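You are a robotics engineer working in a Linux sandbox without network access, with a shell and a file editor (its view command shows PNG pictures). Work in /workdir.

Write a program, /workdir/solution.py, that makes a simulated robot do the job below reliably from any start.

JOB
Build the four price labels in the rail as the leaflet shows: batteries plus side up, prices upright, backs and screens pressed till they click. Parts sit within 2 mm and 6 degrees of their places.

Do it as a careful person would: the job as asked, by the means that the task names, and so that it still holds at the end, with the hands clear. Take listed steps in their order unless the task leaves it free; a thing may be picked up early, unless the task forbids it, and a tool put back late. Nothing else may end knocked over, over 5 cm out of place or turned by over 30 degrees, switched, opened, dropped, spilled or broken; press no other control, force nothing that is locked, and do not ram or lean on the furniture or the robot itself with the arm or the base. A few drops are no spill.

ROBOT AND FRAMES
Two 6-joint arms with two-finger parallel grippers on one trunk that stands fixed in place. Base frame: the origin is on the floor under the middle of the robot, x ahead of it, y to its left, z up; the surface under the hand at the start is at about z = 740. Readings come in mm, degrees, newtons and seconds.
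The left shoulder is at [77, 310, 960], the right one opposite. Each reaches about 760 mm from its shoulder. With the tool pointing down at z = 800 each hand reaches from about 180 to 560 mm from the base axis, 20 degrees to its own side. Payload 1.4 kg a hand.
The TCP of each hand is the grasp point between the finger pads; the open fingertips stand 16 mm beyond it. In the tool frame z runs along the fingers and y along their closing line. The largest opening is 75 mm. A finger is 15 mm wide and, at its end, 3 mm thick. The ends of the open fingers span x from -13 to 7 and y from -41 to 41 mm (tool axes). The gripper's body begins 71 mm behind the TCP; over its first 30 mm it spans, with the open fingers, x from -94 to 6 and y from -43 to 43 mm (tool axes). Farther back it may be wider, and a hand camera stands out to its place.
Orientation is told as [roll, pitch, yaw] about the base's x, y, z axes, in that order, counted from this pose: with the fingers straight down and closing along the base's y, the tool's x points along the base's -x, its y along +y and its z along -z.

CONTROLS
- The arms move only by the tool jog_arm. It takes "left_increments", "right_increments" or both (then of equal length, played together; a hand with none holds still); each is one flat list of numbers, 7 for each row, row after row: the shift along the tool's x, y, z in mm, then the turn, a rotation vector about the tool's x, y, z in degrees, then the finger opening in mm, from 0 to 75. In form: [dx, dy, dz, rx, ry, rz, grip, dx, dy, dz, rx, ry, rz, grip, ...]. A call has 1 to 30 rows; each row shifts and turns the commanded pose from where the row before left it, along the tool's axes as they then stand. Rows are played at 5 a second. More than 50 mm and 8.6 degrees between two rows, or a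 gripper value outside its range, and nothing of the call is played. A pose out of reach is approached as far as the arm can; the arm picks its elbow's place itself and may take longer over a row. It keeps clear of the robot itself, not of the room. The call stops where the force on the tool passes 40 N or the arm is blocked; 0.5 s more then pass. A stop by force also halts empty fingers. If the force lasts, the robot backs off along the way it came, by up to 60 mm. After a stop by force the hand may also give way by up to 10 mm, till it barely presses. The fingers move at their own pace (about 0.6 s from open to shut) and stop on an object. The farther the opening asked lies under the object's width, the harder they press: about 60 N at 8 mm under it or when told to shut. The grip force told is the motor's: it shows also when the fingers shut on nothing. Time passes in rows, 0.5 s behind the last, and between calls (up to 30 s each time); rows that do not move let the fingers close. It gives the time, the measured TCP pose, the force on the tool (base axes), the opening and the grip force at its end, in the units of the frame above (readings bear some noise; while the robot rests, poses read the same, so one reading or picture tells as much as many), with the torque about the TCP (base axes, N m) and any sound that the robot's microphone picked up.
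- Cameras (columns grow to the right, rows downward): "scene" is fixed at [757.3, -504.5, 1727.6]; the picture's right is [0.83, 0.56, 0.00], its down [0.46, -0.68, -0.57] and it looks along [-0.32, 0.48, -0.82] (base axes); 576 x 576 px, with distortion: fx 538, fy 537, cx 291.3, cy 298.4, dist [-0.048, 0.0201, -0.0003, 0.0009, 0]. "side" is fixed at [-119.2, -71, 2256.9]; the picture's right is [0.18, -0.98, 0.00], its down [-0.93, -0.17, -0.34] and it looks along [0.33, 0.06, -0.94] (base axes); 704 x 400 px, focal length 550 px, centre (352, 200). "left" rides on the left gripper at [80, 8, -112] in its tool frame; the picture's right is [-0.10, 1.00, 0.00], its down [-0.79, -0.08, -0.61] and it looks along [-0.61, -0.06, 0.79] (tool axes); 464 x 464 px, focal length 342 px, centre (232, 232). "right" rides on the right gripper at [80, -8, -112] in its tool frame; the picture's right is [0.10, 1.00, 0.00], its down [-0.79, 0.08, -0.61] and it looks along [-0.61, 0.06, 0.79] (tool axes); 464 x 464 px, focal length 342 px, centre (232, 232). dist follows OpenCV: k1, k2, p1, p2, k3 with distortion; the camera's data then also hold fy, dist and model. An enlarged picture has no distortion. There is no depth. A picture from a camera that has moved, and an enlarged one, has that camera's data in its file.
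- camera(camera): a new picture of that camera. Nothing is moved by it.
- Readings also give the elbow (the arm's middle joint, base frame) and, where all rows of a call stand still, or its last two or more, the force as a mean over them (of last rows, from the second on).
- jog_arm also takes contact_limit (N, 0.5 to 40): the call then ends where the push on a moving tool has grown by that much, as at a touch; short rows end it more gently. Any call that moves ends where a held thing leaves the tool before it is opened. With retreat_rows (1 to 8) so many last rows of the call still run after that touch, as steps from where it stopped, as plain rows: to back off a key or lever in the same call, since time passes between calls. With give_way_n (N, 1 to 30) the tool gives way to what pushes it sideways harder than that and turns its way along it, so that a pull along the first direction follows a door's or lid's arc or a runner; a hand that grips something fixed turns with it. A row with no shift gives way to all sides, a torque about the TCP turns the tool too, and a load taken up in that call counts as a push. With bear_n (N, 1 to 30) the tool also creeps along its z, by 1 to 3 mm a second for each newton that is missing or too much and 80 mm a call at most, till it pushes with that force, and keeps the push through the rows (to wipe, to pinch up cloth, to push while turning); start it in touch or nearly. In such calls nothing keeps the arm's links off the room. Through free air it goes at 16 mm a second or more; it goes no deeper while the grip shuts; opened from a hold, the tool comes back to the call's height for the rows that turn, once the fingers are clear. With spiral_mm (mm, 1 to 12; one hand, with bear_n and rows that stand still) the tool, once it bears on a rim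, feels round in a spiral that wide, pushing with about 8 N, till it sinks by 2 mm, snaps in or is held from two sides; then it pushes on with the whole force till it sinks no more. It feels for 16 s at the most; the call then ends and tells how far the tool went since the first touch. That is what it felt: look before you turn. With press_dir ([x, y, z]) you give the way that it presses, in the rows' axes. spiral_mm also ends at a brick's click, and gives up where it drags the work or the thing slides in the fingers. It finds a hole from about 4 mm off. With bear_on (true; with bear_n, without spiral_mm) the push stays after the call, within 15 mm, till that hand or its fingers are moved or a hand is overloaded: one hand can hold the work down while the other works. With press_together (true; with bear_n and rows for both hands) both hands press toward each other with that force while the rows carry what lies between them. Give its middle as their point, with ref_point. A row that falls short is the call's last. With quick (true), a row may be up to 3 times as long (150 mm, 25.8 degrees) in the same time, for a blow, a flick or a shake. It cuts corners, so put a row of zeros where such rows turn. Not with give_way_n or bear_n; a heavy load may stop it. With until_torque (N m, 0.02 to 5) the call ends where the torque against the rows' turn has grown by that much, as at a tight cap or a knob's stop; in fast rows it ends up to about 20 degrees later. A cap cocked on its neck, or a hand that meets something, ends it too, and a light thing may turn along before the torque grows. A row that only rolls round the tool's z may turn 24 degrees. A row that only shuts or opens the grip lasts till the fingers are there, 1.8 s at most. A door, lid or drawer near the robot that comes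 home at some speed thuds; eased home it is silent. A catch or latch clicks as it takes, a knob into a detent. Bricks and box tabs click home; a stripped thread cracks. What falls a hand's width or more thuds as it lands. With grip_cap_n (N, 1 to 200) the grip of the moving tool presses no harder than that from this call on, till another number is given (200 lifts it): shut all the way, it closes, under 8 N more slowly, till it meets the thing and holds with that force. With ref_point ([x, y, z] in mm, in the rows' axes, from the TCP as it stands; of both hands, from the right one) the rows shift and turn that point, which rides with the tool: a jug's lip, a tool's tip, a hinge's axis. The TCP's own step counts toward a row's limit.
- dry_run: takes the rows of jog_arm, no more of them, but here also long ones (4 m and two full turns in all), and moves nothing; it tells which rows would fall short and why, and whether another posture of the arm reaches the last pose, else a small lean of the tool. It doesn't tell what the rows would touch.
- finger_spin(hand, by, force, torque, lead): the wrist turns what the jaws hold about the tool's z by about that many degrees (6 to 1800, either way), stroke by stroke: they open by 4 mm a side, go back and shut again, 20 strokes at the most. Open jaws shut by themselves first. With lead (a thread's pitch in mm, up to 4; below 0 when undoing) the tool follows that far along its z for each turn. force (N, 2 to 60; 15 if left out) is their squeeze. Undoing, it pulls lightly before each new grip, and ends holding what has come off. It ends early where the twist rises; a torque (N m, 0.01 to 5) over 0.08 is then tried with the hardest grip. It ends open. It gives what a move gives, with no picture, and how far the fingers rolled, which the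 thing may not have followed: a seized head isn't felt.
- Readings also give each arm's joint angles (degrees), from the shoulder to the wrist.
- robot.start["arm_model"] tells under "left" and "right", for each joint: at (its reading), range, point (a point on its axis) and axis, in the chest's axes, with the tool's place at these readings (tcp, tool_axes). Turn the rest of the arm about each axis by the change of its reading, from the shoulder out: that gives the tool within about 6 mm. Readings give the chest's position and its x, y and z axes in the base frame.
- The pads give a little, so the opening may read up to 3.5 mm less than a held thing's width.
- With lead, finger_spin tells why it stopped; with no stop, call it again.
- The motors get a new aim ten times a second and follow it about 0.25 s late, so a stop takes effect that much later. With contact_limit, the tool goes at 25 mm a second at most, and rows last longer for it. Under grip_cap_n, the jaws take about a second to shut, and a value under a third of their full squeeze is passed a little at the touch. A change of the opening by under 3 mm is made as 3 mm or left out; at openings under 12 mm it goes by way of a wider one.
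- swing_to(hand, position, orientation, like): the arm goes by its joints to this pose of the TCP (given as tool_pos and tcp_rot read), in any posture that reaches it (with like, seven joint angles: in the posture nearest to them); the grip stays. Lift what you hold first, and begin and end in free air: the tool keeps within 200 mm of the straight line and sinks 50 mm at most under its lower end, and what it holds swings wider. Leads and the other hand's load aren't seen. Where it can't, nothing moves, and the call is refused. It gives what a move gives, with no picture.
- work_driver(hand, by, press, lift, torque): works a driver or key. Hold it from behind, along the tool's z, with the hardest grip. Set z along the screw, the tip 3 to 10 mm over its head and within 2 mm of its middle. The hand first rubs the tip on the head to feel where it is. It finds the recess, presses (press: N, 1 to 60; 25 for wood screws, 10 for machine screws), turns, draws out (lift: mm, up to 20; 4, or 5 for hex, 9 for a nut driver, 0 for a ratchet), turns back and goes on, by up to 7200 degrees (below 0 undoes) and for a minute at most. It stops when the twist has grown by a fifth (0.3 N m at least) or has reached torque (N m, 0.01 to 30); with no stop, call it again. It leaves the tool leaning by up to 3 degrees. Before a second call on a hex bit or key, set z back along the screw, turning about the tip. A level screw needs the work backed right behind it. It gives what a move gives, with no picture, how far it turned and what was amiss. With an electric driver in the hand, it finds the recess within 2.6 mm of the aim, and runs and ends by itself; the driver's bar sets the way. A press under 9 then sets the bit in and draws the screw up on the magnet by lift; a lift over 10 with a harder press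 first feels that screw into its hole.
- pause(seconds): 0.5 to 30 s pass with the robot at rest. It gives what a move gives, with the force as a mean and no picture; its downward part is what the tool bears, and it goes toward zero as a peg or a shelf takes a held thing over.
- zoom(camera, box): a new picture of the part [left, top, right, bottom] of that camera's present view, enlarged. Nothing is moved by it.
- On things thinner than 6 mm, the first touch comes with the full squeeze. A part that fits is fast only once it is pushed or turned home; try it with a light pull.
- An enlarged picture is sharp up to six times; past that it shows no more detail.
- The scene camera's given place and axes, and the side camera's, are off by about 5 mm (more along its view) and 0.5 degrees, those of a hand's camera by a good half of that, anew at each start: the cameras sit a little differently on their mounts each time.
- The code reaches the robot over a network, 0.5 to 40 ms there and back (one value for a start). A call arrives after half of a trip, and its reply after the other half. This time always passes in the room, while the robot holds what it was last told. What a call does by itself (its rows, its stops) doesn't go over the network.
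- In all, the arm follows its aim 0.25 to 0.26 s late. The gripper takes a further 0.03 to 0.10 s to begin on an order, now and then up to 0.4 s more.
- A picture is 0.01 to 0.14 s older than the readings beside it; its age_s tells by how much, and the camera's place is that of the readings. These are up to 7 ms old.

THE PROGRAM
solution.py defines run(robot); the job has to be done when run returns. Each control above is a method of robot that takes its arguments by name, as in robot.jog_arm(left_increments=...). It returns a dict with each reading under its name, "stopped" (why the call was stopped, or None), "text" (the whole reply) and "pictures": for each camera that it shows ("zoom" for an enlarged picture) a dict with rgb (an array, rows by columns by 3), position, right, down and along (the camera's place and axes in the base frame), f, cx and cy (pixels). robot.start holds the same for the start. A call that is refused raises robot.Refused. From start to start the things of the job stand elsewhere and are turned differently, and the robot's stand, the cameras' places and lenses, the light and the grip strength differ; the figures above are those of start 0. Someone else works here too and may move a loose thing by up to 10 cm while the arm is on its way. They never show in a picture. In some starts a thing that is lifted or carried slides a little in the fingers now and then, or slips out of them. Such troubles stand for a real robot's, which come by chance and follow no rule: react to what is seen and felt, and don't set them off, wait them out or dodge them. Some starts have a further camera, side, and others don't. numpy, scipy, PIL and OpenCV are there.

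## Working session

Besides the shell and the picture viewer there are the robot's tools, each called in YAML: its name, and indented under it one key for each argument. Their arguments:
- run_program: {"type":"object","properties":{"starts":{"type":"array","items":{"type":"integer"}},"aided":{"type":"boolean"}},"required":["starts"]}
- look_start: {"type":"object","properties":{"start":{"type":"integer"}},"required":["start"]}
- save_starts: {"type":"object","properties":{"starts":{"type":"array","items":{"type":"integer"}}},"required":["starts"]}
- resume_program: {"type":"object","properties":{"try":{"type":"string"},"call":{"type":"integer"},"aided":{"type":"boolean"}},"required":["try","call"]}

Start 0 reads:
time: 0.0
left_tool_pos: [270.9, 447.2, 998.5]
left_tcp_rot: [0.1, 0.4, 0.4]
left_contact_force: [-0.4, -0.3, 0.5]
left_wrist_torque: [0.0, 0.03, 0.0]
left_finger_gap: 75.0
left_finger_force: 0.1
left_joint angles: [-29.9, 5.3, 0.0, 94.9, 80.1, 90.3, -29.5]
left_elbow: [98.0, 321.8, 1223.0]
right_tool_pos: [309.0, -125.2, 959.1]
right_tcp_rot: [0.0, -0.3, 0.6]
right_contact_force: [0.1, 0.1, -0.4]
right_wrist_torque: [0.01, -0.02, 0.01]
right_finger_gap: 75.0
right_finger_force: 0.1
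right_joint angles: [31.0, 15.1, 0.0, 92.2, 72.6, 90.2, 30.4]
right_elbow: [135.9, -254.1, 1215.1]
chest position: [0.0, 0.0, 959.9]
chest axes: [[1.0, 0.0, 0.0], [0.0, 1.0, 0.0], [0.0, 0.0, 1.0]]
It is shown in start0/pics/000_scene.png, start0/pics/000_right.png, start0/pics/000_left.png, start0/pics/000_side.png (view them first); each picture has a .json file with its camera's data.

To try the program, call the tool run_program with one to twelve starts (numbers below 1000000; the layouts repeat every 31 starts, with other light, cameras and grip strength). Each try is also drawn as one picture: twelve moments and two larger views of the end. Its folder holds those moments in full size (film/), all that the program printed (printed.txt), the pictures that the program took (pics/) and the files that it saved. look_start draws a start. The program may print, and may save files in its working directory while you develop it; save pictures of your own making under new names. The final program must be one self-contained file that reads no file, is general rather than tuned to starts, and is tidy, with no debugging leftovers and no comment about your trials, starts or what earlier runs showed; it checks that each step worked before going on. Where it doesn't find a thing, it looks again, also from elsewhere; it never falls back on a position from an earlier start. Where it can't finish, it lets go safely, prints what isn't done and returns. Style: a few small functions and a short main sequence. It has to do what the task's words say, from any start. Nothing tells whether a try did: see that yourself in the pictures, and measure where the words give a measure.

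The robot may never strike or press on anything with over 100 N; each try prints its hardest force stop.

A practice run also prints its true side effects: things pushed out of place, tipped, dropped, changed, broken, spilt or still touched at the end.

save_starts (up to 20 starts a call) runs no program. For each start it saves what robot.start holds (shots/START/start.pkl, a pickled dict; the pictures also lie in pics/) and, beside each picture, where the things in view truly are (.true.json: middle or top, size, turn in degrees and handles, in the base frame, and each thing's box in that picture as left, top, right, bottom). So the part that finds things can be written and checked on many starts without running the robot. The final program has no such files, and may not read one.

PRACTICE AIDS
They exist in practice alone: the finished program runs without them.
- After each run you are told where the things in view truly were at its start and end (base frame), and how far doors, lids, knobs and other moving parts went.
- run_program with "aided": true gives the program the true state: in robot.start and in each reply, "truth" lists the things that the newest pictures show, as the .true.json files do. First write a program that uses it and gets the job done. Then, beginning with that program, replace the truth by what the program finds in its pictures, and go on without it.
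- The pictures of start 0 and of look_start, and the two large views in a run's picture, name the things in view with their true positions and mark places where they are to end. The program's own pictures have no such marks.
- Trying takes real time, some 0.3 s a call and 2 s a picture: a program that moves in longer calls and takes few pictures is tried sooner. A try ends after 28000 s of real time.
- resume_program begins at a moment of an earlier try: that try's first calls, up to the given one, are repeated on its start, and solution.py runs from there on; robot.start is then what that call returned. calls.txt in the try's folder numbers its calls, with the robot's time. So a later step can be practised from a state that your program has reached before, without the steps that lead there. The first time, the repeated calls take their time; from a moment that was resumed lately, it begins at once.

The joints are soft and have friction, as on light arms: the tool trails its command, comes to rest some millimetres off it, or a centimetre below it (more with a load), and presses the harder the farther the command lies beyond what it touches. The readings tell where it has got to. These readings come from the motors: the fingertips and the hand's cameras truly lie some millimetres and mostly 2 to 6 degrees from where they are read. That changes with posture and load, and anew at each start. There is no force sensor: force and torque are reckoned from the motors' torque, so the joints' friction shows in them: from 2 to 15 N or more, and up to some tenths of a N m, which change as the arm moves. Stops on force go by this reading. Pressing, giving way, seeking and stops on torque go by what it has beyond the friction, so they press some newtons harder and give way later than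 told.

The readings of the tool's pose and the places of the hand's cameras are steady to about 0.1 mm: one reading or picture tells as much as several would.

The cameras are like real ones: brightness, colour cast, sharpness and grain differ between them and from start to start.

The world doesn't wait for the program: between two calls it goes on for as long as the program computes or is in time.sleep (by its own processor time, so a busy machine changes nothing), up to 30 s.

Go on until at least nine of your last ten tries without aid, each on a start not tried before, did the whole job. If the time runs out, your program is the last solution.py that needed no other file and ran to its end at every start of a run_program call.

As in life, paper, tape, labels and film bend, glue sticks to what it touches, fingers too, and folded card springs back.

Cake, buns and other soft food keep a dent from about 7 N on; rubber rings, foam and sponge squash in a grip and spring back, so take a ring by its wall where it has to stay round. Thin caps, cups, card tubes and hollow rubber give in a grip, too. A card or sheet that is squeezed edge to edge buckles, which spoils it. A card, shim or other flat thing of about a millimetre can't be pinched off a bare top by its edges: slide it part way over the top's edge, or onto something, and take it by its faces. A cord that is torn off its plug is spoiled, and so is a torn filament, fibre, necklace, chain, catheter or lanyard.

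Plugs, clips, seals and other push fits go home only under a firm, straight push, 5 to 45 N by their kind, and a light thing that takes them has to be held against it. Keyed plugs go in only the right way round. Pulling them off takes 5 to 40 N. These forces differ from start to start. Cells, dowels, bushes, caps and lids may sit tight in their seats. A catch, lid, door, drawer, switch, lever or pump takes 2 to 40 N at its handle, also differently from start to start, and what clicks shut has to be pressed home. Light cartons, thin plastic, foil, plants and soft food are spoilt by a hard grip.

```bash
cd /workdir; ls -laR . | head -50; for f in start0/pics/*.json; do echo $f; cat $f; echo; done; nproc; python3 -V
```

```text
.:
total 16
drwxr-xr-x  4 agent agent 4096 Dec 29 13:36 .
drwxr-xr-x 22 root  root  4096 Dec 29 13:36 ..
drwxr-xr-x  2 agent agent 4096 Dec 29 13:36 pics
drwxr-xr-x  3 agent agent 4096 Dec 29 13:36 start0

./pics:
total 8
drwxr-xr-x 2 agent agent 4096 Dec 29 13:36 .
drwxr-xr-x 4 agent agent 4096 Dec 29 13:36 ..

./start0:
total 12
drwxr-xr-x 3 agent agent 4096 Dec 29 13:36 .
drwxr-xr-x 4 agent agent 4096 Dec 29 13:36 ..
drwxr-xr-x 2 agent agent 4096 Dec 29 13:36 pics

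./start0/pics:
total 1520
drwxr-xr-x 2 agent agent   4096 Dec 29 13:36 .
drwxr-xr-x 3 agent agent   4096 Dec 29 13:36 ..
-rw-r--r-- 1 agent agent    196 Jan  1  1970 000_left.json
-rw-r--r-- 1 agent agent 335113 Jan  1  1970 000_left.png
-rw-r--r-- 1 agent agent    198 Jan  1  1970 000_right.json
-rw-r--r-- 1 agent agent 288494 Jan  1  1970 000_right.png
-rw-r--r-- 1 agent agent    274 Jan  1  1970 000_scene.json
-rw-r--r-- 1 agent agent 497095 Jan  1  1970 000_scene.png
-rw-r--r-- 1 agent agent    196 Jan  1  1970 000_side.json
-rw-r--r-- 1 agent agent 402392 Jan  1  1970 000_side.png
start0/pics/000_left.json
{"position": [191.6, 453.0, 1109.7], "right": [0.0903, 0.9959, 0.0016], "down": [0.7919, -0.0728, 0.6064], "along": [0.604, -0.0534, -0.7952], "f": 342.5, "cx": 232.0, "cy": 232.0, "age_s": 0.112}
start0/pics/000_right.json
{"position": [228.2, -132.8, 1069.7], "right": [-0.1082, 0.9942, -0.0003], "down": [0.7829, 0.0854, 0.6162], "along": [0.6125, 0.0665, -0.7876], "f": 342.5, "cx": 232.0, "cy": 232.0, "age_s": 0.112}
start0/pics/000_scene.json
{"position": [757.3, -504.5, 1727.6], "right": [0.8314, 0.5556, 0.0], "down": [0.4559, -0.6823, -0.5715], "along": [-0.3176, 0.4752, -0.8206], "f": 538.0, "cx": 291.3, "cy": 298.4, "fy": 537.0, "dist": [-0.048, 0.0201, -0.0003, 0.0009, 0], "model": "radial", "age_s": 0.085}
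start0/pics/000_side.json
{"position": [-119.2, -71.0, 2256.9], "right": [0.1848, -0.9828, 0.0], "down": [-0.9255, -0.174, -0.3365], "along": [0.3307, 0.0622, -0.9417], "f": 549.5, "cx": 352.0, "cy": 200.0, "age_s": 0.091}
2
Python 3.13.15
```

View /workdir/start0/pics/000_scene.png

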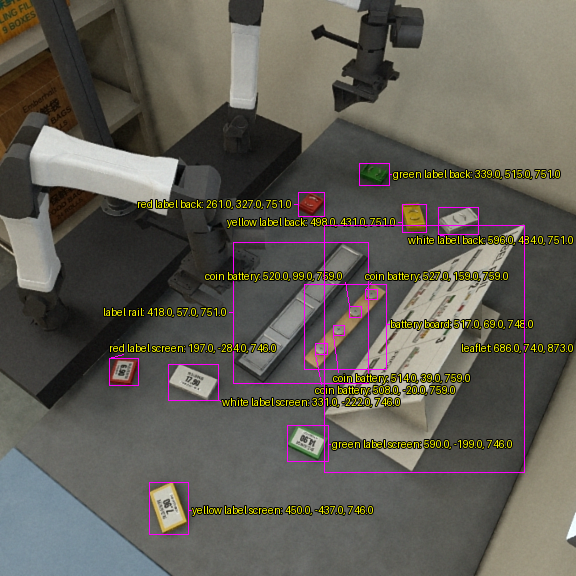

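View /workdir/start0/pics/000_right.png

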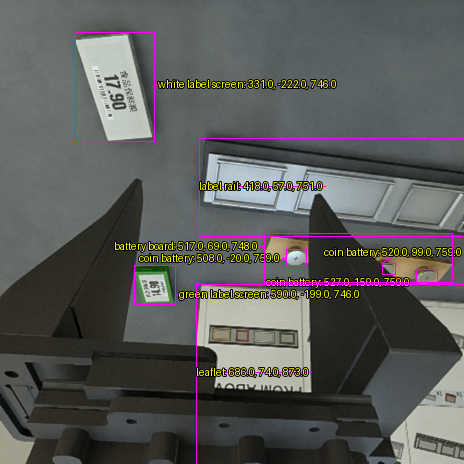

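View /workdir/start0/pics/000_left.png

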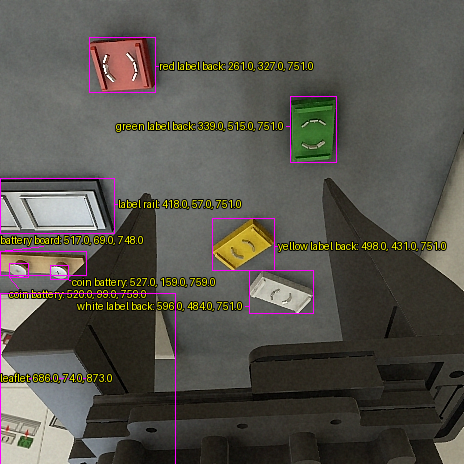

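View /workdir/start0/pics/000_side.png

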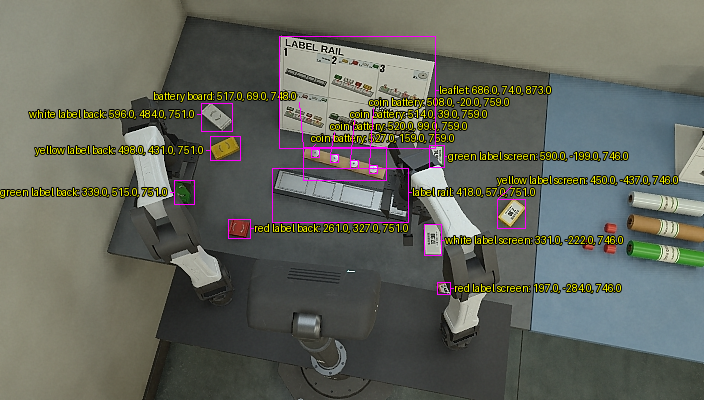

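save_starts:
  starts: [0,1,2,3,4,5,6,7,8,9,10,11,12,13,14,15,16,17,18,19]

```text
shots/0: start.pkl, pics/000_scene.true.json, pics/000_right.true.json, pics/000_left.true.json, pics/000_side.true.json
shots/1: start.pkl, pics/000_scene.true.json, pics/000_right.true.json, pics/000_left.true.json, pics/000_side.true.json
shots/2: start.pkl, pics/000_scene.true.json, pics/000_right.true.json, pics/000_left.true.json, pics/000_side.true.json
shots/3: start.pkl, pics/000_scene.true.json, pics/000_right.true.json, pics/000_left.true.json, pics/000_side.true.json
shots/4: start.pkl, pics/000_scene.true.json, pics/000_right.true.json, pics/000_left.true.json, pics/000_side.true.json
shots/5: start.pkl, pics/000_scene.true.json, pics/000_right.true.json, pics/000_left.true.json, pics/000_side.true.json
shots/6: start.pkl, pics/000_scene.true.json, pics/000_right.true.json, pics/000_left.true.json, pics/000_side.true.json
shots/7: start.pkl, pics/000_scene.true.json, pics/000_right.true.json, pics/000_left.true.json, pics/000_side.true.json
shots/8: start.pkl, pics/000_scene.true.json, pics/000_right.true.json, pics/000_left.true.json, pics/000_side.true.json
shots/9: start.pkl, pics/000_scene.true.json, pics/000_right.true.json, pics/000_left.true.json, pics/000_side.true.json
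shots/10: start.pkl, pics/000_scene.true.json, pics/000_right.true.json, pics/000_left.true.json, pics/000_side.true.json
shots/11: start.pkl, pics/000_scene.true.json, pics/000_right.true.json, pics/000_left.true.json, pics/000_side.true.json
shots/12: start.pkl, pics/000_scene.true.json, pics/000_right.true.json, pics/000_left.true.json, pics/000_side.true.json
shots/13: start.pkl, pics/000_scene.true.json, pics/000_right.true.json, pics/000_left.true.json, pics/000_side.true.json
shots/14: start.pkl, pics/000_scene.true.json, pics/000_right.true.json, pics/000_left.true.json, pics/000_side.true.json
shots/15: start.pkl, pics/000_scene.true.json, pics/000_right.true.json, pics/000_left.true.json, pics/000_side.true.json
shots/16: start.pkl, pics/000_scene.true.json, pics/000_right.true.json, pics/000_left.true.json, pics/000_side.true.json
shots/17: start.pkl, pics/000_scene.true.json, pics/000_right.true.json, pics/000_left.true.json, pics/000_side.true.json
shots/18: start.pkl, pics/000_scene.true.json, pics/000_right.true.json, pics/000_left.true.json, pics/000_side.true.json
shots/19: start.pkl, pics/000_scene.true.json, pics/000_right.true.json, pics/000_left.true.json, pics/000_side.true.json
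```

```bash
cd /workdir; ls -la shots/0 shots/0/pics; cat shots/0/pics/000_scene.true.json; echo; python3 -c "
import pickle,pprint
s=pickle.load(open('shots/0/start.pkl','rb'))
for k,v in s.items():
    if k=='pictures':
        for c,p in v.items():
            print(c,{a:(b if a!='rgb' else b.shape) for a,b in p.items()})
    else: pprint.pprint((k,v),width=200)
"; pip list 2>/dev/null
```

```text
shots/0:
total 3076
drwxr-xr-x  3 agent agent    4096 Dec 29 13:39 .
drwxr-xr-x 22 agent agent    4096 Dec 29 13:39 ..
drwxr-xr-x  2 agent agent    4096 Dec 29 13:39 pics
-rw-r--r--  1 agent agent 3137035 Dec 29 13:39 start.pkl

shots/0/pics:
total 1536
drwxr-xr-x 2 agent agent   4096 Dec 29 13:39 .
drwxr-xr-x 3 agent agent   4096 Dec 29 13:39 ..
-rw-r--r-- 1 agent agent    196 Jan  1  1970 000_left.json
-rw-r--r-- 1 agent agent 341690 Jan  1  1970 000_left.png
-rw-r--r-- 1 agent agent   2432 Jan  1  1970 000_left.true.json
-rw-r--r-- 1 agent agent    198 Jan  1  1970 000_right.json
-rw-r--r-- 1 agent agent 287466 Jan  1  1970 000_right.png
-rw-r--r-- 1 agent agent   2417 Jan  1  1970 000_right.true.json
-rw-r--r-- 1 agent agent    274 Jan  1  1970 000_scene.json
-rw-r--r-- 1 agent agent 499481 Jan  1  1970 000_scene.png
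-rw-r--r-- 1 agent agent   2622 Jan  1  1970 000_scene.true.json
-rw-r--r-- 1 agent agent    196 Jan  1  1970 000_side.json
-rw-r--r-- 1 agent agent 395715 Jan  1  1970 000_side.png
-rw-r--r-- 1 agent agent   2621 Jan  1  1970 000_side.true.json
{"time_s": 0.0, "things": [{"name": "label rail", "centre": [418.0, 57.0, 751.0], "size": [400.0, 80.0, 22.0], "yaw": 87.0, "tilt": 0, "foot_top_z": [740.0, 762.0], "box": [233, 242, 368, 383]}, {"name": "coin battery", "centre": [527.0, 159.0, 759.0], "size": [24.0, 24.0, 5.0], "yaw": -96.0, "tilt": 0, "foot_top_z": [757.0, 762.0], "box": [365, 289, 377, 299]}, {"name": "coin battery", "centre": [520.0, 99.0, 759.0], "size": [24.0, 24.0, 5.0], "yaw": -96.0, "tilt": 0, "foot_top_z": [757.0, 762.0], "box": [349, 306, 361, 317]}, {"name": "coin battery", "centre": [514.0, 39.0, 759.0], "size": [24.0, 24.0, 5.0], "yaw": -96.0, "tilt": 0, "foot_top_z": [757.0, 762.0], "box": [333, 325, 344, 335]}, {"name": "coin battery", "centre": [508.0, -20.0, 759.0], "size": [24.0, 24.0, 5.0], "yaw": -96.0, "tilt": 0, "foot_top_z": [757.0, 762.0], "box": [315, 343, 327, 354]}, {"name": "green label back", "centre": [339.0, 515.0, 751.0], "size": [64.0, 44.0, 21.0], "yaw": 3.0, "tilt": 0, "foot_top_z": [740.0, 761.0], "box": [359, 163, 389, 185]}, {"name": "green label screen", "centre": [590.0, -199.0, 746.0], "size": [64.0, 44.0, 12.0], "yaw": -173.0, "tilt": 0, "foot_top_z": [740.0, 752.0], "box": [287, 425, 328, 461]}, {"name": "white label back", "centre": [596.0, 484.0, 751.0], "size": [88.0, 44.0, 21.0], "yaw": -120.0, "tilt": 0, "foot_top_z": [740.0, 761.0], "box": [438, 207, 478, 234]}, {"name": "white label screen", "centre": [331.0, -222.0, 746.0], "size": [88.0, 44.0, 12.0], "yaw": 10.0, "tilt": 0, "foot_top_z": [740.0, 752.0], "box":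 [168, 364, 218, 400]}, {"name": "red label back", "centre": [261.0, 327.0, 751.0], "size": [52.0, 44.0, 21.0], "yaw": 90.0, "tilt": 0, "foot_top_z": [740.0, 761.0], "box": [298, 192, 324, 216]}, {"name": "red label screen", "centre": [197.0, -284.0, 746.0], "size": [52.0, 44.0, 12.0], "yaw": -62.0, "tilt": 0, "foot_top_z": [740.0, 752.0], "box": [109, 358, 138, 385]}, {"name": "yellow label back", "centre": [498.0, 431.0, 751.0], "size": [76.0, 44.0, 21.0], "yaw": 129.0, "tilt": 0, "foot_top_z": [740.0, 761.0], "box": [402, 204, 426, 232]}, {"name": "yellow label screen", "centre": [450.0, -437.0, 746.0], "size": [76.0, 44.0, 12.0], "yaw": 150.0, "tilt": 0, "foot_top_z": [740.0, 752.0], "box": [149, 482, 188, 534]}, {"name": "battery board", "centre": [517.0, 69.0, 748.0], "size": [250.0, 36.0, 17.0], "yaw": -96.0, "tilt": 0, "foot_top_z": [740.0, 757.0], "box": [304, 284, 386, 369]}, {"name": "leaflet", "centre": [686.0, 74.0, 873.0], "size": [420.0, 193.0, 265.0], "yaw": -91.0, "tilt": 0, "foot_top_z": [740.0, 1005.0], "box": [324, 225, 524, 472]}]}
('stopped', None)
('text',
 'time: 0.0\n'
 'left_tool_pos: [270.9, 447.2, 998.5]\n'
 'left_tcp_rot: [0.1, 0.4, 0.4]\n'
 'left_contact_force: [-0.4, -0.3, 0.5]\n'
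 'left_wrist_torque: [0.0, 0.03, 0.0]\n'
 'left_finger_gap: 75.0\n'
 'left_finger_force: 0.1\n'
 'left_joint angles: [-29.9, 5.3, 0.0, 94.9, 80.1, 90.3, -29.5]\n'
 'left_elbow: [98.0, 321.8, 1223.0]\n'
 'right_tool_pos: [309.0, -125.2, 959.1]\n'
 'right_tcp_rot: [0.0, -0.3, 0.6]\n'
 'right_contact_force: [0.1, 0.1, -0.4]\n'
 'right_wrist_torque: [0.01, -0.02, 0.01]\n'
 'right_finger_gap: 75.0\n'
 'right_finger_force: 0.1\n'
 'right_joint angles: [31.0, 15.1, 0.0, 92.2, 72.6, 90.2, 30.4]\n'
 'right_elbow: [135.9, -254.1, 1215.1]\n'
 'chest position: [0.0, 0.0, 959.9]\n'
 'chest axes: [[1.0, 0.0, 0.0], [0.0, 1.0, 0.0], [0.0, 0.0, 1.0]]')
('time', 0.0)
('left_tool_pos', [270.9, 447.2, 998.5])
('left_tcp_rot', [0.1, 0.4, 0.4])
('left_contact_force', [-0.4, -0.3, 0.5])
('left_wrist_torque', [0.0, 0.03, 0.0])
('left_finger_gap', 75.0)
('left_finger_force', 0.1)
('left_joint angles', [-29.9, 5.3, 0.0, 94.9, 80.1, 90.3, -29.5])
('left_elbow', [98.0, 321.8, 1223.0])
('right_tool_pos', [309.0, -125.2, 959.1])
('right_tcp_rot', [0.0, -0.3, 0.6])
('right_contact_force', [0.1, 0.1, -0.4])
('right_wrist_torque', [0.01, -0.02, 0.01])
('right_finger_gap', 75.0)
('right_finger_force', 0.1)
('right_joint angles', [31.0, 15.1, 0.0, 92.2, 72.6, 90.2, 30.4])
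('right_elbow', [135.9, -254.1, 1215.1])
('chest position', [0.0, 0.0, 959.9])
('chest axes', [[1.0, 0.0, 0.0], [0.0, 1.0, 0.0], [0.0, 0.0, 1.0]])
scene {'position': array([ 757.3, -504.5, 1727.6]), 'right': array([0.8314, 0.5556, 0.    ]), 'down': array([ 0.4559, -0.6823, -0.5715]), 'along': array([-0.3176,  0.4752, -0.8206]), 'f': 538.0, 'cx': 291.3, 'cy': 298.4, 'fy': 537.0, 'dist': array([-0.048 ,  0.0201, -0.0003,  0.0009,  0.    ]), 'model': 'radial', 'age_s': 0.085, 'rgb': (576, 576, 3)}
right {'position': array([ 228.2, -132.8, 1069.7]), 'right': array([-1.082e-01,  9.942e-01, -3.000e-04]), 'down': array([0.7829, 0.0854, 0.6162]), 'along': array([ 0.6125,  0.0665, -0.7876]), 'f': 342.5, 'cx': 232.0, 'cy': 232.0, 'age_s': 0.112, 'rgb': (464, 464, 3)}
left {'position': array([ 191.6,  453. , 1109.7]), 'right': array([0.0903, 0.9959, 0.0016]), 'down': array([ 0.7919, -0.0728,  0.6064]), 'along': array([ 0.604 , -0.0534, -0.7952]), 'f': 342.5, 'cx': 232.0, 'cy': 232.0, 'age_s': 0.112, 'rgb': (464, 464, 3)}
side {'position': array([-119.2,  -71. , 2256.9]), 'right': array([ 0.1848, -0.9828,  0.    ]), 'down': array([-0.9255, -0.174 , -0.3365]), 'along': array([ 0.3307,  0.0622, -0.9417]), 'f': 549.5, 'cx': 352.0, 'cy': 200.0, 'age_s': 0.091, 'rgb': (400, 704, 3)}
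('arm_model',
 {'left': {'at': [-29.89, 5.26, 0.0, 94.94, 80.15, 90.3, -29.5],
           'axis': [[0.0, 0.0, -1.0], [-0.4983, 0.867, 0.0], [0.0, 0.0, 0.0], [-0.4983, 0.867, 0.0], [-0.4983, 0.867, 0.0], [0.867, 0.4983, -0.006], [0.0078, -0.0016, 1.0]],
           'point': [[60.0, 300.0, -40.9], [77.4, 309.9, 0.0], [77.4, 309.9, 0.0], [98.3, 322.0, 262.9], [316.6, 447.5, 278.6], [350.4, 466.9, 204.3], [315.9, 447.3, 169.3]],
           'range': [[-148.0, 173.0], [-88.0, 118.0], [0.0, 0.0], [2.0, 175.0], [-88.0, 88.0], [2.0, 178.0], [-118.0, 118.0]],
           'slides': [False, False, False, False, False, False, False],
           'tcp': [270.9, 447.2, 38.6],
           'tool_axes': [[-0.9999, -0.0067, 0.0078], [-0.0067, 1.0, 0.0016], [-0.0078, 0.0016, -1.0]]},
  'right': {'at': [30.95, 15.06, 0.0, 92.18, 72.56, 90.15, 30.36],
            'axis': [[0.0, 0.0, 1.0], [-0.5143, 0.8576, 0.0], [0.0, 0.0, 0.0], [-0.5143, 0.8576, 0.0], [-0.5143, 0.8576, 0.0], [-0.8576, -0.5143, -0.0036], [0.0044, -0.0004, -1.0]],
            'point': [[60.0, -300.0, -40.9], [77.1, -289.7, 0.0], [77.1, -289.7, 0.0], [136.0, -254.4, 254.9], [351.9, -124.9, 239.6], [386.0, -104.5, 165.8], [352.3, -124.8, 130.3]],
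            'range': [[-148.0, 173.0], [-88.0, 118.0], [0.0, 0.0], [2.0, 175.0], [-88.0, 88.0], [2.0, 178.0], [-118.0, 118.0]],
            'slides': [False, False, False, False, False, False, False],
            'tcp': [308.9, -125.3, -0.9],
            'tool_axes': [[-0.9999, -0.0104, -0.0044], [-0.0104, 0.9999, -0.0004], [0.0044, -0.0004, -1.0]]}})
```

```bash
cd /workdir; mkdir -p tmp; cat > tmp/lay.py <<'E'
import json,pickle,glob,sys
import numpy as np
from PIL import Image
for i in range(20):
    t=json.load(open(f'shots/{i}/pics/000_scene.true.json'))['things']
    s=pickle.load(open(f'shots/{i}/start.pkl','rb'))
    print('START',i,list(s['pictures']),s['left_tool_pos'],s['right_tool_pos'],s['chest position'], s['pictures']['scene']['position'], s['pictures']['scene']['f'], s['pictures']['left']['f'],s['pictures']['left']['rgb'].shape)
    for th in t:
        if i<6 or th['name'] in('label rail','leaflet','battery board'): print('   ',th['name'],th['centre'],th['size'],th['yaw'],th['tilt'])
ims=[Image.open(f'shots/{i}/pics/000_scene.png') for i in range(20)]
for k in range(0,20,6):
    W=Image.new('RGB',(576*3,576*2))
    for j,im in enumerate(ims[k:k+6]): W.paste(im,(576*(j%3),576*(j//3)))
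    W.save(f'tmp/sc{k}.png')
E
python3 tmp/lay.py
```

```text
START 0 ['scene', 'right', 'left', 'side'] [270.9, 447.2, 998.5] [309.0, -125.2, 959.1] [0.0, 0.0, 959.9] [ 757.3 -504.5 1727.6] 538.0 342.5 (464, 464, 3)
    label rail [418.0, 57.0, 751.0] [400.0, 80.0, 22.0] 87.0 0
    coin battery [527.0, 159.0, 759.0] [24.0, 24.0, 5.0] -96.0 0
    coin battery [520.0, 99.0, 759.0] [24.0, 24.0, 5.0] -96.0 0
    coin battery [514.0, 39.0, 759.0] [24.0, 24.0, 5.0] -96.0 0
    coin battery [508.0, -20.0, 759.0] [24.0, 24.0, 5.0] -96.0 0
    green label back [339.0, 515.0, 751.0] [64.0, 44.0, 21.0] 3.0 0
    green label screen [590.0, -199.0, 746.0] [64.0, 44.0, 12.0] -173.0 0
    white label back [596.0, 484.0, 751.0] [88.0, 44.0, 21.0] -120.0 0
    white label screen [331.0, -222.0, 746.0] [88.0, 44.0, 12.0] 10.0 0
    red label back [261.0, 327.0, 751.0] [52.0, 44.0, 21.0] 90.0 0
    red label screen [197.0, -284.0, 746.0] [52.0, 44.0, 12.0] -62.0 0
    yellow label back [498.0, 431.0, 751.0] [76.0, 44.0, 21.0] 129.0 0
    yellow label screen [450.0, -437.0, 746.0] [76.0, 44.0, 12.0] 150.0 0
    battery board [517.0, 69.0, 748.0] [250.0, 36.0, 17.0] -96.0 0
    leaflet [686.0, 74.0, 873.0] [420.0, 193.0, 265.0] -91.0 0
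START 1 ['scene', 'right', 'left', 'side'] [324.4, 83.6, 959.2] [303.0, -142.5, 957.9] [0.0, 0.2, 960.0] [   70.9 -1184.9  1569.7] 743.7 342.5 (464, 464, 3)
    label rail [421.0, -58.0, 751.0] [400.0, 80.0, 22.0] -90.0 0
    coin battery [536.0, 72.0, 759.0] [24.0, 24.0, 5.0] -90.0 0
    coin battery [536.0, 12.0, 759.0] [24.0, 24.0, 5.0] -90.0 0
    coin battery [537.0, -48.0, 759.0] [24.0, 24.0, 5.0] -90.0 0
    coin battery [537.0, -108.0, 759.0] [24.0, 24.0, 5.0] -90.0 0
    green label back [273.0, 7.0, 751.0] [64.0, 44.0, 21.0] 120.0 0
    green label screen [306.0, -146.0, 746.0] [64.0, 44.0, 12.0] -110.0 0
    white label back [484.0, 226.0, 751.0] [88.0, 44.0, 21.0] -167.0 0
    white label screen [442.0, -455.0, 746.0] [88.0, 44.0, 12.0] -65.0 0
    red label back [582.0, 329.0, 751.0] [52.0, 44.0, 21.0] -141.0 0
    red label screen [453.0, -325.0, 746.0] [52.0, 44.0, 12.0] -79.0 0
    yellow label back [364.0, 208.0, 751.0] [76.0, 44.0, 21.0] 18.0 0
    yellow label screen [635.0, -363.0, 746.0] [76.0, 44.0, 12.0] 9.0 0
    battery board [537.0, -18.0, 748.0] [250.0, 36.0, 17.0] -90.0 0
    leaflet [696.0, -60.0, 873.0] [420.0, 193.0, 265.0] -82.0 0
START 2 ['scene', 'right', 'left', 'side'] [262.2, 460.3, 1004.0] [316.0, -105.3, 958.6] [0.0, -0.2, 960.0] [ 603.  -586.4 2002.2] 743.7 342.5 (464, 464, 3)
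    label rail [421.0, 92.0, 751.0] [400.0, 80.0, 22.0] -90.0 0
    coin battery [501.0, 118.0, 759.0] [24.0, 24.0, 5.0] -84.0 0
    coin battery [507.0, 58.0, 759.0] [24.0, 24.0, 5.0] -84.0 0
    coin battery [514.0, -2.0, 759.0] [24.0, 24.0, 5.0] -84.0 0
    coin battery [521.0, -61.0, 759.0] [24.0, 24.0, 5.0] -84.0 0
    green label back [313.0, 577.0, 751.0] [64.0, 44.0, 21.0] 114.0 0
    green label screen [500.0, -184.0, 746.0] [64.0, 44.0, 12.0] 24.0 0
    white label back [508.0, 277.0, 751.0] [88.0, 44.0, 21.0] -76.0 0
    white label screen [307.0, -87.0, 746.0] [88.0, 44.0, 12.0] 108.0 0
    red label back [281.0, 224.0, 751.0] [52.0, 44.0, 21.0] -127.0 0
    red label screen [364.0, -340.0, 746.0] [52.0, 44.0, 12.0] 56.0 0
    yellow label back [440.0, 441.0, 751.0] [76.0, 44.0, 21.0] 16.0 0
    yellow label screen [326.0, -223.0, 746.0] [76.0, 44.0, 12.0] 130.0 0
    battery board [511.0, 28.0, 748.0] [250.0, 36.0, 17.0] -84.0 0
    leaflet [698.0, 90.0, 873.0] [420.0, 193.0, 265.0] -81.0 0
START 3 ['scene', 'right', 'left', 'side'] [324.0, 86.6, 958.7] [288.7, -171.4, 1023.0] [-0.2, -0.3, 960.1] [ 779.4 -676.9 1467.7] 584.6 342.5 (464, 464, 3)
    label rail [471.0, -58.0, 751.0] [400.0, 80.0, 22.0] -90.0 0
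    coin battery [594.0, 85.0, 759.0] [24.0, 24.0, 5.0] -92.0 0
    coin battery [592.0, 25.0, 759.0] [24.0, 24.0, 5.0] -92.0 0
    coin battery [591.0, -35.0, 759.0] [24.0, 24.0, 5.0] -92.0 0
    coin battery [589.0, -95.0, 759.0] [24.0, 24.0, 5.0] -92.0 0
    green label back [583.0, 232.0, 751.0] [64.0, 44.0, 21.0] 178.0 0
    green label screen [305.0, -79.0, 746.0] [64.0, 44.0, 12.0] 8.0 0
    white label back [469.0, 416.0, 751.0] [88.0, 44.0, 21.0] -86.0 0
    white label screen [533.0, -347.0, 746.0] [88.0, 44.0, 12.0] 6.0 0
    red label back [604.0, 360.0, 751.0] [52.0, 44.0, 21.0] 166.0 0
    red label screen [445.0, -444.0, 746.0] [52.0, 44.0, 12.0] 136.0 0
    yellow label back [457.0, 243.0, 751.0] [76.0, 44.0, 21.0] -160.0 0
    yellow label screen [311.0, -306.0, 746.0] [76.0, 44.0, 12.0] 128.0 0
    battery board [591.0, -5.0, 748.0] [250.0, 36.0, 17.0] -92.0 0
START 4 ['scene', 'right', 'left', 'side'] [258.1, 93.1, 992.1] [321.6, -228.7, 995.9] [0.0, 0.0, 960.0] [ 760.1 -516.4 1684.6] 524.4 342.5 (464, 464, 3)
    label rail [307.0, -14.0, 751.0] [400.0, 80.0, 22.0] 107.0 0
    coin battery [550.0, 102.0, 759.0] [24.0, 24.0, 5.0] -88.0 0
    coin battery [552.0, 42.0, 759.0] [24.0, 24.0, 5.0] -88.0 0
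    coin battery [553.0, -18.0, 759.0] [24.0, 24.0, 5.0] -88.0 0
    coin battery [555.0, -78.0, 759.0] [24.0, 24.0, 5.0] -88.0 0
    green label back [456.0, 242.0, 751.0] [64.0, 44.0, 21.0] 65.0 0
    green label screen [632.0, -294.0, 746.0] [64.0, 44.0, 12.0] -130.0 0
    white label back [487.0, 462.0, 751.0] [88.0, 44.0, 21.0] 95.0 0
    white label screen [476.0, -274.0, 746.0] [88.0, 44.0, 12.0] -69.0 0
    red label back [433.0, 351.0, 751.0] [52.0, 44.0, 21.0] -44.0 0
    red label screen [473.0, -478.0, 746.0] [52.0, 44.0, 12.0] -144.0 0
    yellow label back [552.0, 295.0, 751.0] [76.0, 44.0, 21.0] -22.0 0
    yellow label screen [386.0, -333.0, 746.0] [76.0, 44.0, 12.0] 95.0 0
    battery board [552.0, 12.0, 748.0] [250.0, 36.0, 17.0] -88.0 0
START 5 ['scene', 'right', 'left', 'side'] [270.6, 28.0, 960.1] [288.9, -268.7, 984.6] [0.0, -0.1, 960.1] [ 492.6 -915.6 1451.1] 620.8 342.5 (464, 464, 3)
    label rail [471.0, -108.0, 751.0] [400.0, 80.0, 22.0] -90.0 0
    coin battery [565.0, 12.0, 759.0] [24.0, 24.0, 5.0] -87.0 0
    coin battery [568.0, -48.0, 759.0] [24.0, 24.0, 5.0] -87.0 0
    coin battery [570.0, -108.0, 759.0] [24.0, 24.0, 5.0] -87.0 0
    coin battery [573.0, -168.0, 759.0] [24.0, 24.0, 5.0] -87.0 0
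    green label back [558.0, 204.0, 751.0] [64.0, 44.0, 21.0] 171.0 0
    green label screen [578.0, -288.0, 746.0] [64.0, 44.0, 12.0] -121.0 0
    white label back [456.0, 298.0, 751.0] [88.0, 44.0, 21.0] 72.0 0
    white label screen [338.0, -355.0, 746.0] [88.0, 44.0, 12.0] 134.0 0
    red label back [328.0, -93.0, 751.0] [52.0, 44.0, 21.0] -97.0 0
    red label screen [329.0, -483.0, 746.0] [52.0, 44.0, 12.0] -33.0 0
    yellow label back [448.0, 181.0, 751.0] [76.0, 44.0, 21.0] -145.0 0
    yellow label screen [682.0, -490.0, 746.0] [76.0, 44.0, 12.0] 100.0 0
    battery board [569.0, -78.0, 748.0] [250.0, 36.0, 17.0] -87.0 0
START 6 ['scene', 'right', 'left', 'side'] [272.6, 451.8, 993.2] [352.1, -178.1, 959.3] [-0.1, 0.1, 960.0] [  578.6 -1071.7  1652.4] 743.7 342.5 (464, 464, 3)
    label rail [382.0, 69.0, 751.0] [400.0, 80.0, 22.0] 88.0 0
    battery board [523.0, 26.0, 748.0] [250.0, 36.0, 17.0] -90.0 0
    leaflet [677.0, 111.0, 873.0] [420.0, 193.0, 265.0] -83.0 0
START 7 ['scene', 'right', 'left', 'side'] [306.0, 133.1, 957.9] [311.9, -110.9, 994.5] [0.1, -0.1, 960.1] [  18.     6.8 1482.8] 253.1 342.5 (464, 464, 3)
    label rail [420.0, 54.0, 751.0] [400.0, 80.0, 22.0] -89.0 0
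    battery board [540.0, 66.0, 748.0] [250.0, 36.0, 17.0] -78.0 0
    leaflet [714.0, 157.0, 873.0] [420.0, 193.0, 265.0] -96.0 0
START 8 ['scene', 'right', 'left', 'side'] [330.2, 213.5, 957.8] [254.6, -96.1, 1013.4] [0.1, -0.1, 959.9] [ 615.5 -561.1 1651.5] 586.1 342.5 (464, 464, 3)
    label rail [469.0, 97.0, 751.0] [400.0, 80.0, 22.0] -92.0 0
    battery board [574.0, 88.0, 748.0] [250.0, 36.0, 17.0] -87.0 0
    leaflet [736.0, 109.0, 873.0] [420.0, 193.0, 265.0] -97.0 0
START 9 ['scene', 'right', 'left', 'side'] [311.9, 114.3, 959.8] [296.1, -550.5, 959.8] [-0.1, -0.1, 960.0] [ -41.7 -808.6 1948.8] 692.8 342.5 (464, 464, 3)
    label rail [411.0, 17.0, 751.0] [400.0, 80.0, 22.0] -84.0 0
    battery board [536.0, -36.0, 748.0] [250.0, 36.0, 17.0] -76.0 0
START 10 ['scene', 'right', 'left', 'side'] [302.2, 391.5, 957.2] [307.9, -249.2, 958.2] [-0.0, -0.0, 959.9] [  633.4 -1224.8  1564.5] 724.4 342.5 (464, 464, 3)
    label rail [345.0, -68.0, 751.0] [400.0, 80.0, 22.0] -68.0 0
    battery board [504.0, -83.0, 748.0] [250.0, 36.0, 17.0] -90.0 0
    leaflet [647.0, -14.0, 873.0] [420.0, 193.0, 265.0] -90.0 0
START 11 ['scene', 'right', 'left', 'side'] [345.1, 191.5, 958.4] [263.5, -62.6, 959.7] [-0.1, -0.2, 959.8] [  21.7   12.3 1486.9] 301.6 342.5 (464, 464, 3)
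    label rail [429.0, 171.0, 751.0] [400.0, 80.0, 22.0] -87.0 0
    battery board [530.0, 97.0, 748.0] [250.0, 36.0, 17.0] -93.0 0
    leaflet [681.0, 80.0, 873.0] [420.0, 193.0, 265.0] -92.0 0
START 12 ['scene', 'right', 'left', 'side'] [353.0, 177.0, 958.4] [275.0, -447.1, 1012.0] [-0.0, 0.0, 960.0] [ 710.3 -661.7 1504.5] 522.1 342.5 (464, 464, 3)
    label rail [415.0, 43.0, 751.0] [400.0, 80.0, 22.0] -91.0 0
    battery board [532.0, 50.0, 748.0] [250.0, 36.0, 17.0] -103.0 0
    leaflet [695.0, 6.0, 873.0] [420.0, 193.0, 265.0] -91.0 0
START 13 ['scene', 'right', 'left', 'side'] [268.4, 453.2, 988.5] [350.6, -179.4, 958.5] [-0.1, -0.2, 960.1] [ 689.6  509.2 1710.6] 558.6 342.5 (464, 464, 3)
    label rail [415.0, 41.0, 751.0] [400.0, 80.0, 22.0] -92.0 0
    battery board [513.0, 75.0, 748.0] [250.0, 36.0, 17.0] -89.0 0
    leaflet [698.0, 64.0, 873.0] [420.0, 193.0, 265.0] -86.0 0
START 14 ['scene', 'right', 'left', 'side'] [302.4, 391.1, 955.7] [297.0, -263.6, 1020.3] [-0.0, 0.1, 960.1] [ 668.2 -956.5 1768.9] 743.7 342.5 (464, 464, 3)
    label rail [418.0, -84.0, 751.0] [400.0, 80.0, 22.0] -86.0 0
    battery board [555.0, -86.0, 748.0] [250.0, 36.0, 17.0] -91.0 0
START 15 ['scene', 'right', 'left', 'side'] [315.9, 105.8, 988.7] [347.5, -190.6, 958.0] [0.0, -0.1, 959.9] [ 843.8 -647.2 1429.3] 533.5 342.5 (464, 464, 3)
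    label rail [471.0, -58.0, 751.0] [400.0, 80.0, 22.0] -90.0 0
    battery board [552.0, -10.0, 748.0] [250.0, 36.0, 17.0] -88.0 0
    leaflet [746.0, -45.0, 873.0] [420.0, 193.0, 265.0] -90.0 0
START 16 ['scene', 'right', 'left', 'side'] [268.6, 452.8, 984.7] [352.9, -174.8, 959.5] [-0.2, 0.1, 959.8] [ 842.1 -322.7 1664.7] 461.1 342.5 (464, 464, 3)
    label rail [401.0, 36.0, 751.0] [400.0, 80.0, 22.0] 79.0 0
    battery board [583.0, 97.0, 748.0] [250.0, 36.0, 17.0] -79.0 0
START 17 ['scene', 'right', 'left', 'side'] [297.6, 398.7, 954.7] [287.2, -273.3, 998.7] [-0.0, 0.1, 960.0] [ 200.4 -948.5 1911. ] 703.8 342.5 (464, 464, 3)
    label rail [474.0, -102.0, 751.0] [400.0, 80.0, 22.0] -90.0 0
    battery board [563.0, -68.0, 748.0] [250.0, 36.0, 17.0] -97.0 0
START 18 ['scene', 'right', 'left', 'side'] [270.1, 40.6, 959.3] [312.4, -244.8, 956.9] [0.1, 0.1, 960.1] [ 735.7 -684.5 1492. ] 511.2 342.5 (464, 464, 3)
    label rail [475.0, -36.0, 751.0] [400.0, 80.0, 22.0] -91.0 0
    battery board [568.0, -121.0, 748.0] [250.0, 36.0, 17.0] -90.0 0
START 19 ['scene', 'right', 'left', 'side'] [296.3, 402.4, 981.4] [280.2, -184.1, 1012.0] [0.1, -0.1, 959.8] [  94.3 -761.5 1376.7] 523.2 342.5 (464, 464, 3)
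    label rail [406.0, -84.0, 751.0] [400.0, 80.0, 22.0] -86.0 0
    battery board [523.0, -16.0, 748.0] [250.0, 36.0, 17.0] -80.0 0
```

View /workdir/tmp/sc0.png

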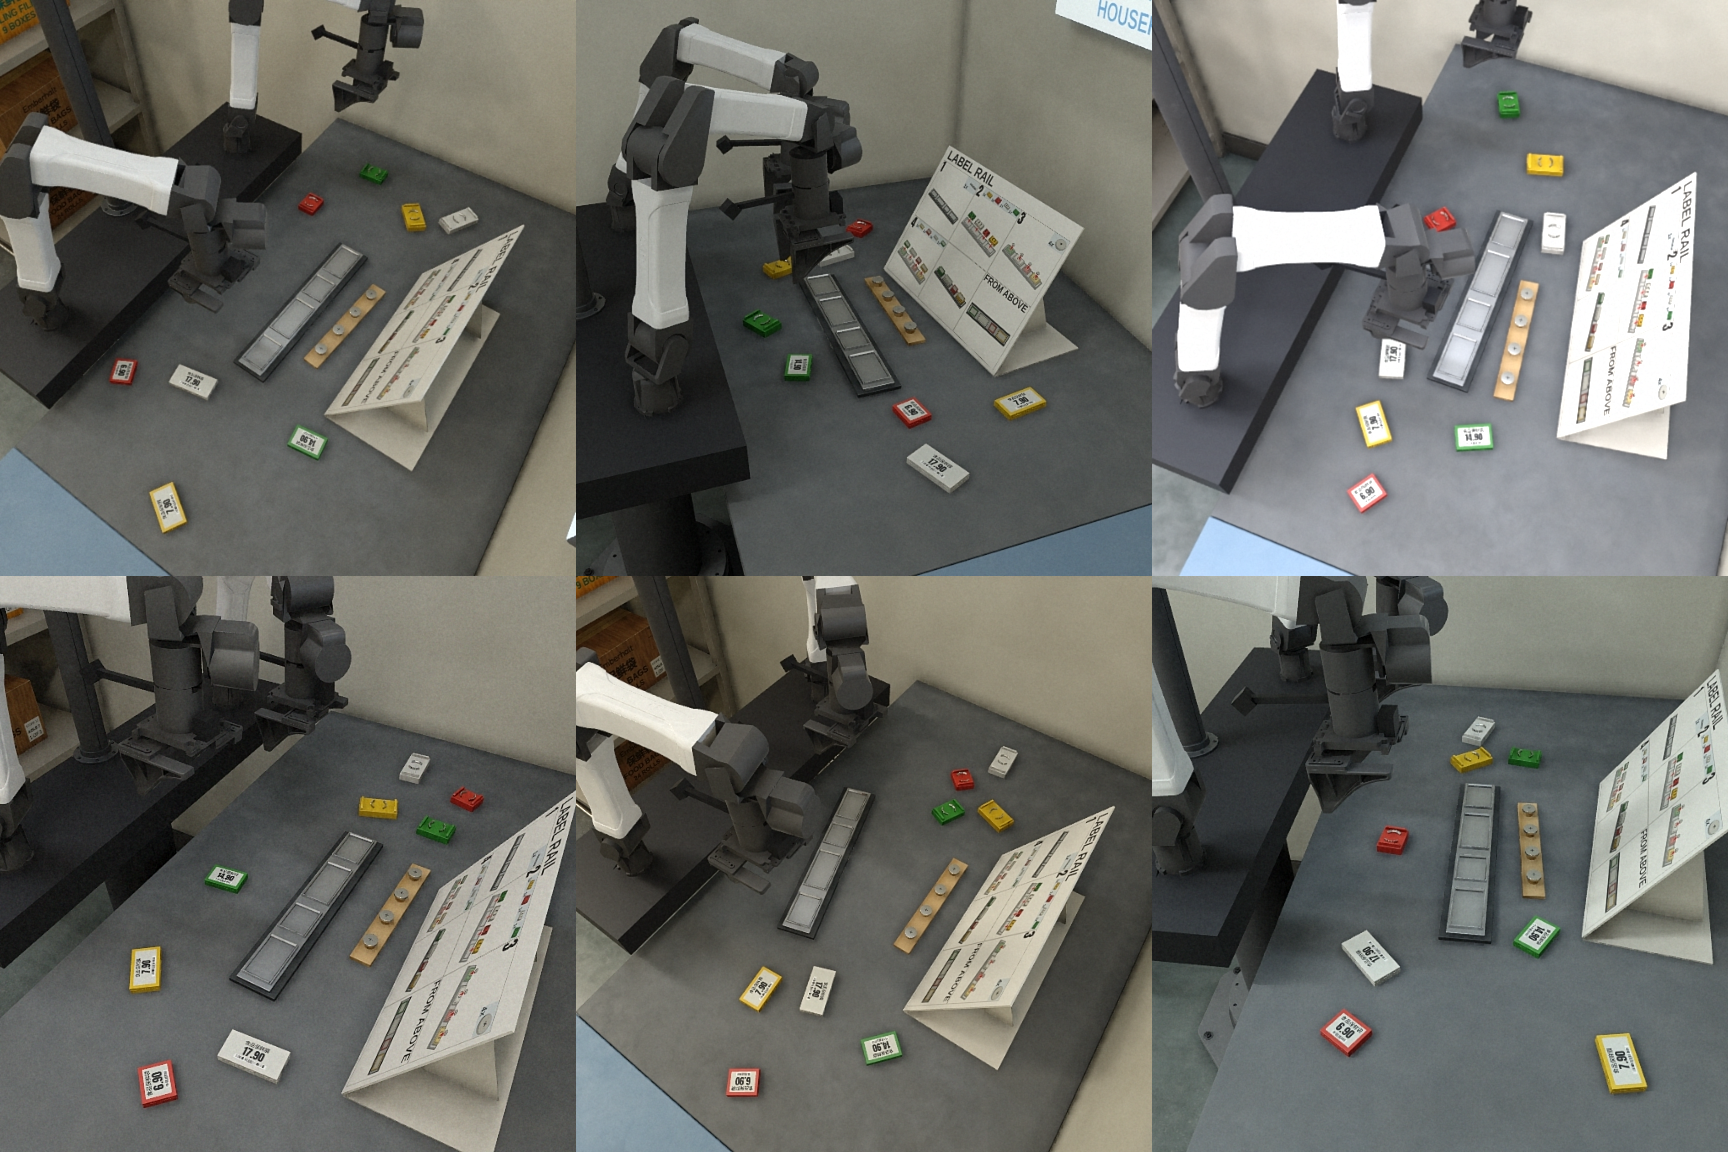

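View /workdir/tmp/sc6.png

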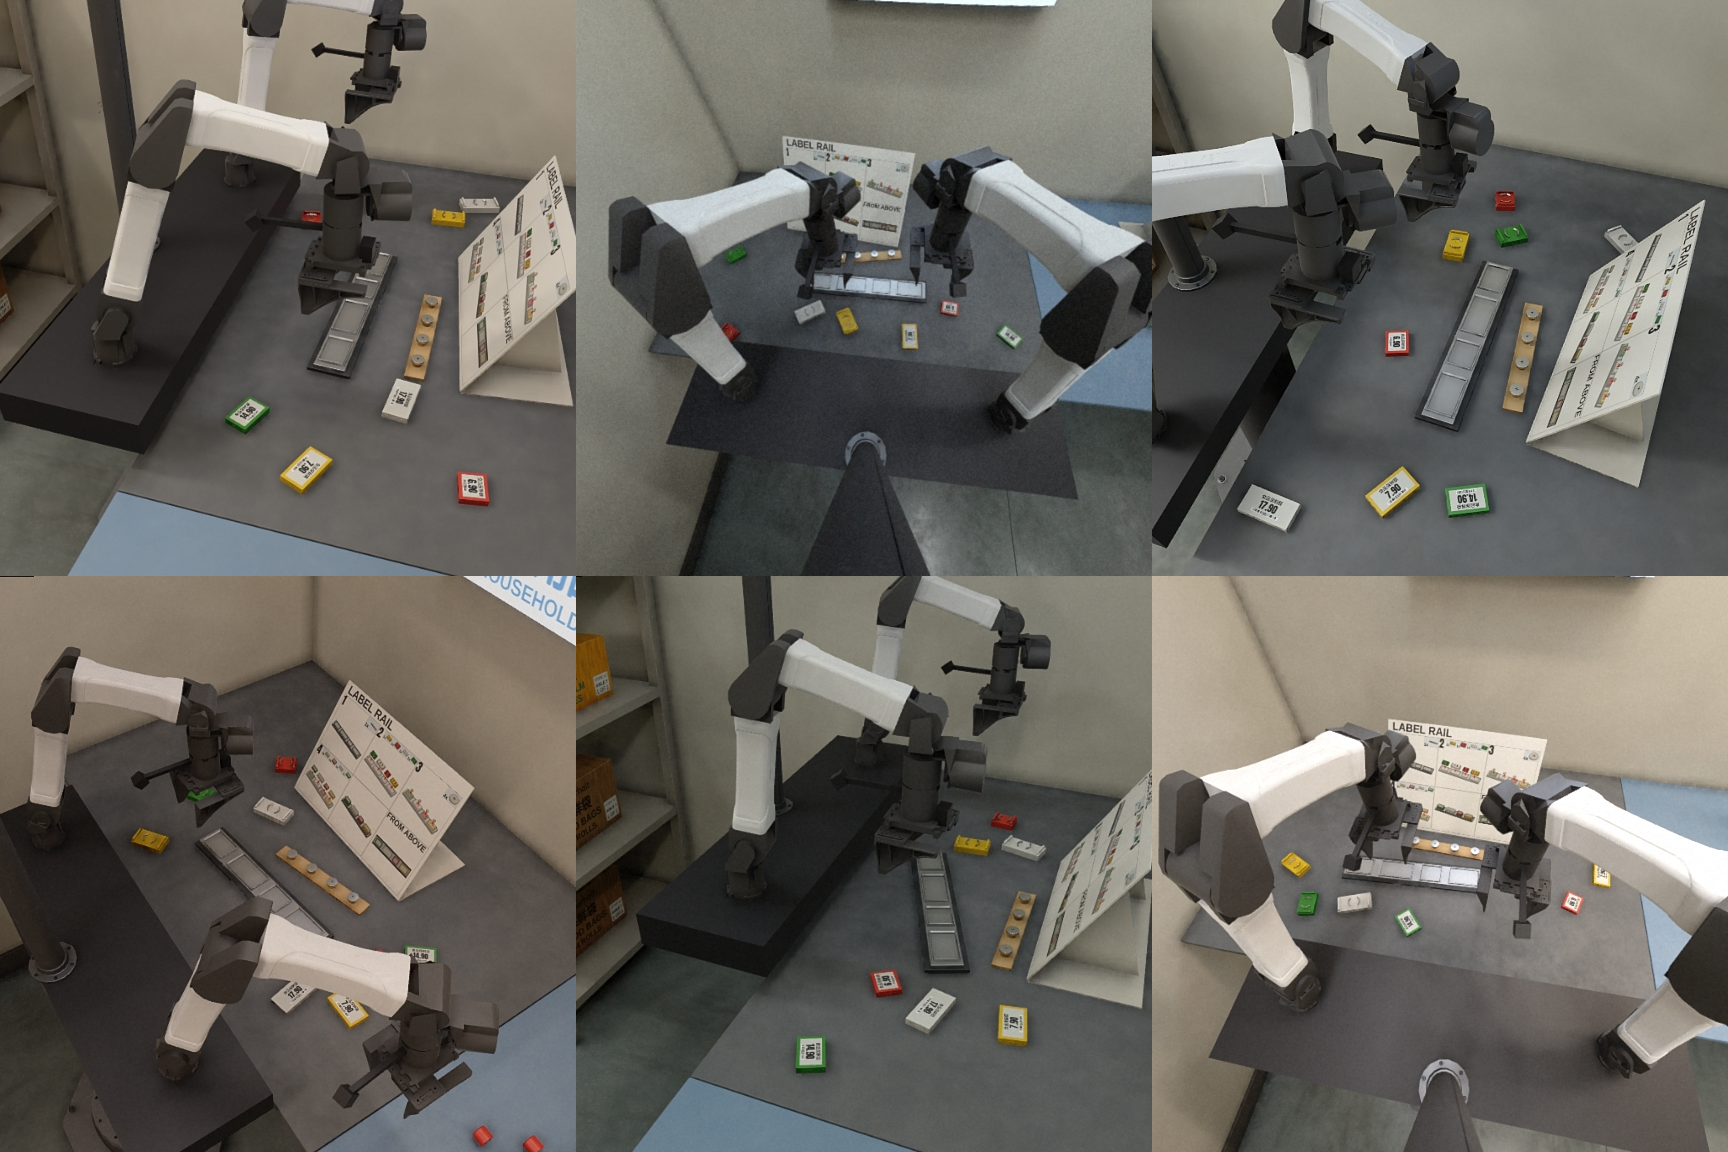

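save_starts:
  starts: [20,21,22,23,24,25,26,27,28,29,30,31,32,33]

```text
shots/20: start.pkl, pics/000_scene.true.json, pics/000_right.true.json, pics/000_left.true.json, pics/000_side.true.json
shots/21: start.pkl, pics/000_scene.true.json, pics/000_right.true.json, pics/000_left.true.json, pics/000_side.true.json
shots/22: start.pkl, pics/000_scene.true.json, pics/000_right.true.json, pics/000_left.true.json, pics/000_side.true.json
shots/23: start.pkl, pics/000_scene.true.json, pics/000_right.true.json, pics/000_left.true.json, pics/000_side.true.json
shots/24: start.pkl, pics/000_scene.true.json, pics/000_right.true.json, pics/000_left.true.json, pics/000_side.true.json
shots/25: start.pkl, pics/000_scene.true.json, pics/000_right.true.json, pics/000_left.true.json, pics/000_side.true.json
shots/26: start.pkl, pics/000_scene.true.json, pics/000_right.true.json, pics/000_left.true.json, pics/000_side.true.json
shots/27: start.pkl, pics/000_scene.true.json, pics/000_right.true.json, pics/000_left.true.json, pics/000_side.true.json
shots/28: start.pkl, pics/000_scene.true.json, pics/000_right.true.json, pics/000_left.true.json, pics/000_side.true.json
shots/29: start.pkl, pics/000_scene.true.json, pics/000_right.true.json, pics/000_left.true.json, pics/000_side.true.json
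shots/30: start.pkl, pics/000_scene.true.json, pics/000_right.true.json, pics/000_left.true.json, pics/000_side.true.json
shots/31: start.pkl, pics/000_scene.true.json, pics/000_right.true.json, pics/000_left.true.json, pics/000_side.true.json
shots/32: start.pkl, pics/000_scene.true.json, pics/000_right.true.json, pics/000_left.true.json, pics/000_side.true.json
shots/33: start.pkl, pics/000_scene.true.json, pics/000_right.true.json, pics/000_left.true.json, pics/000_side.true.json
```

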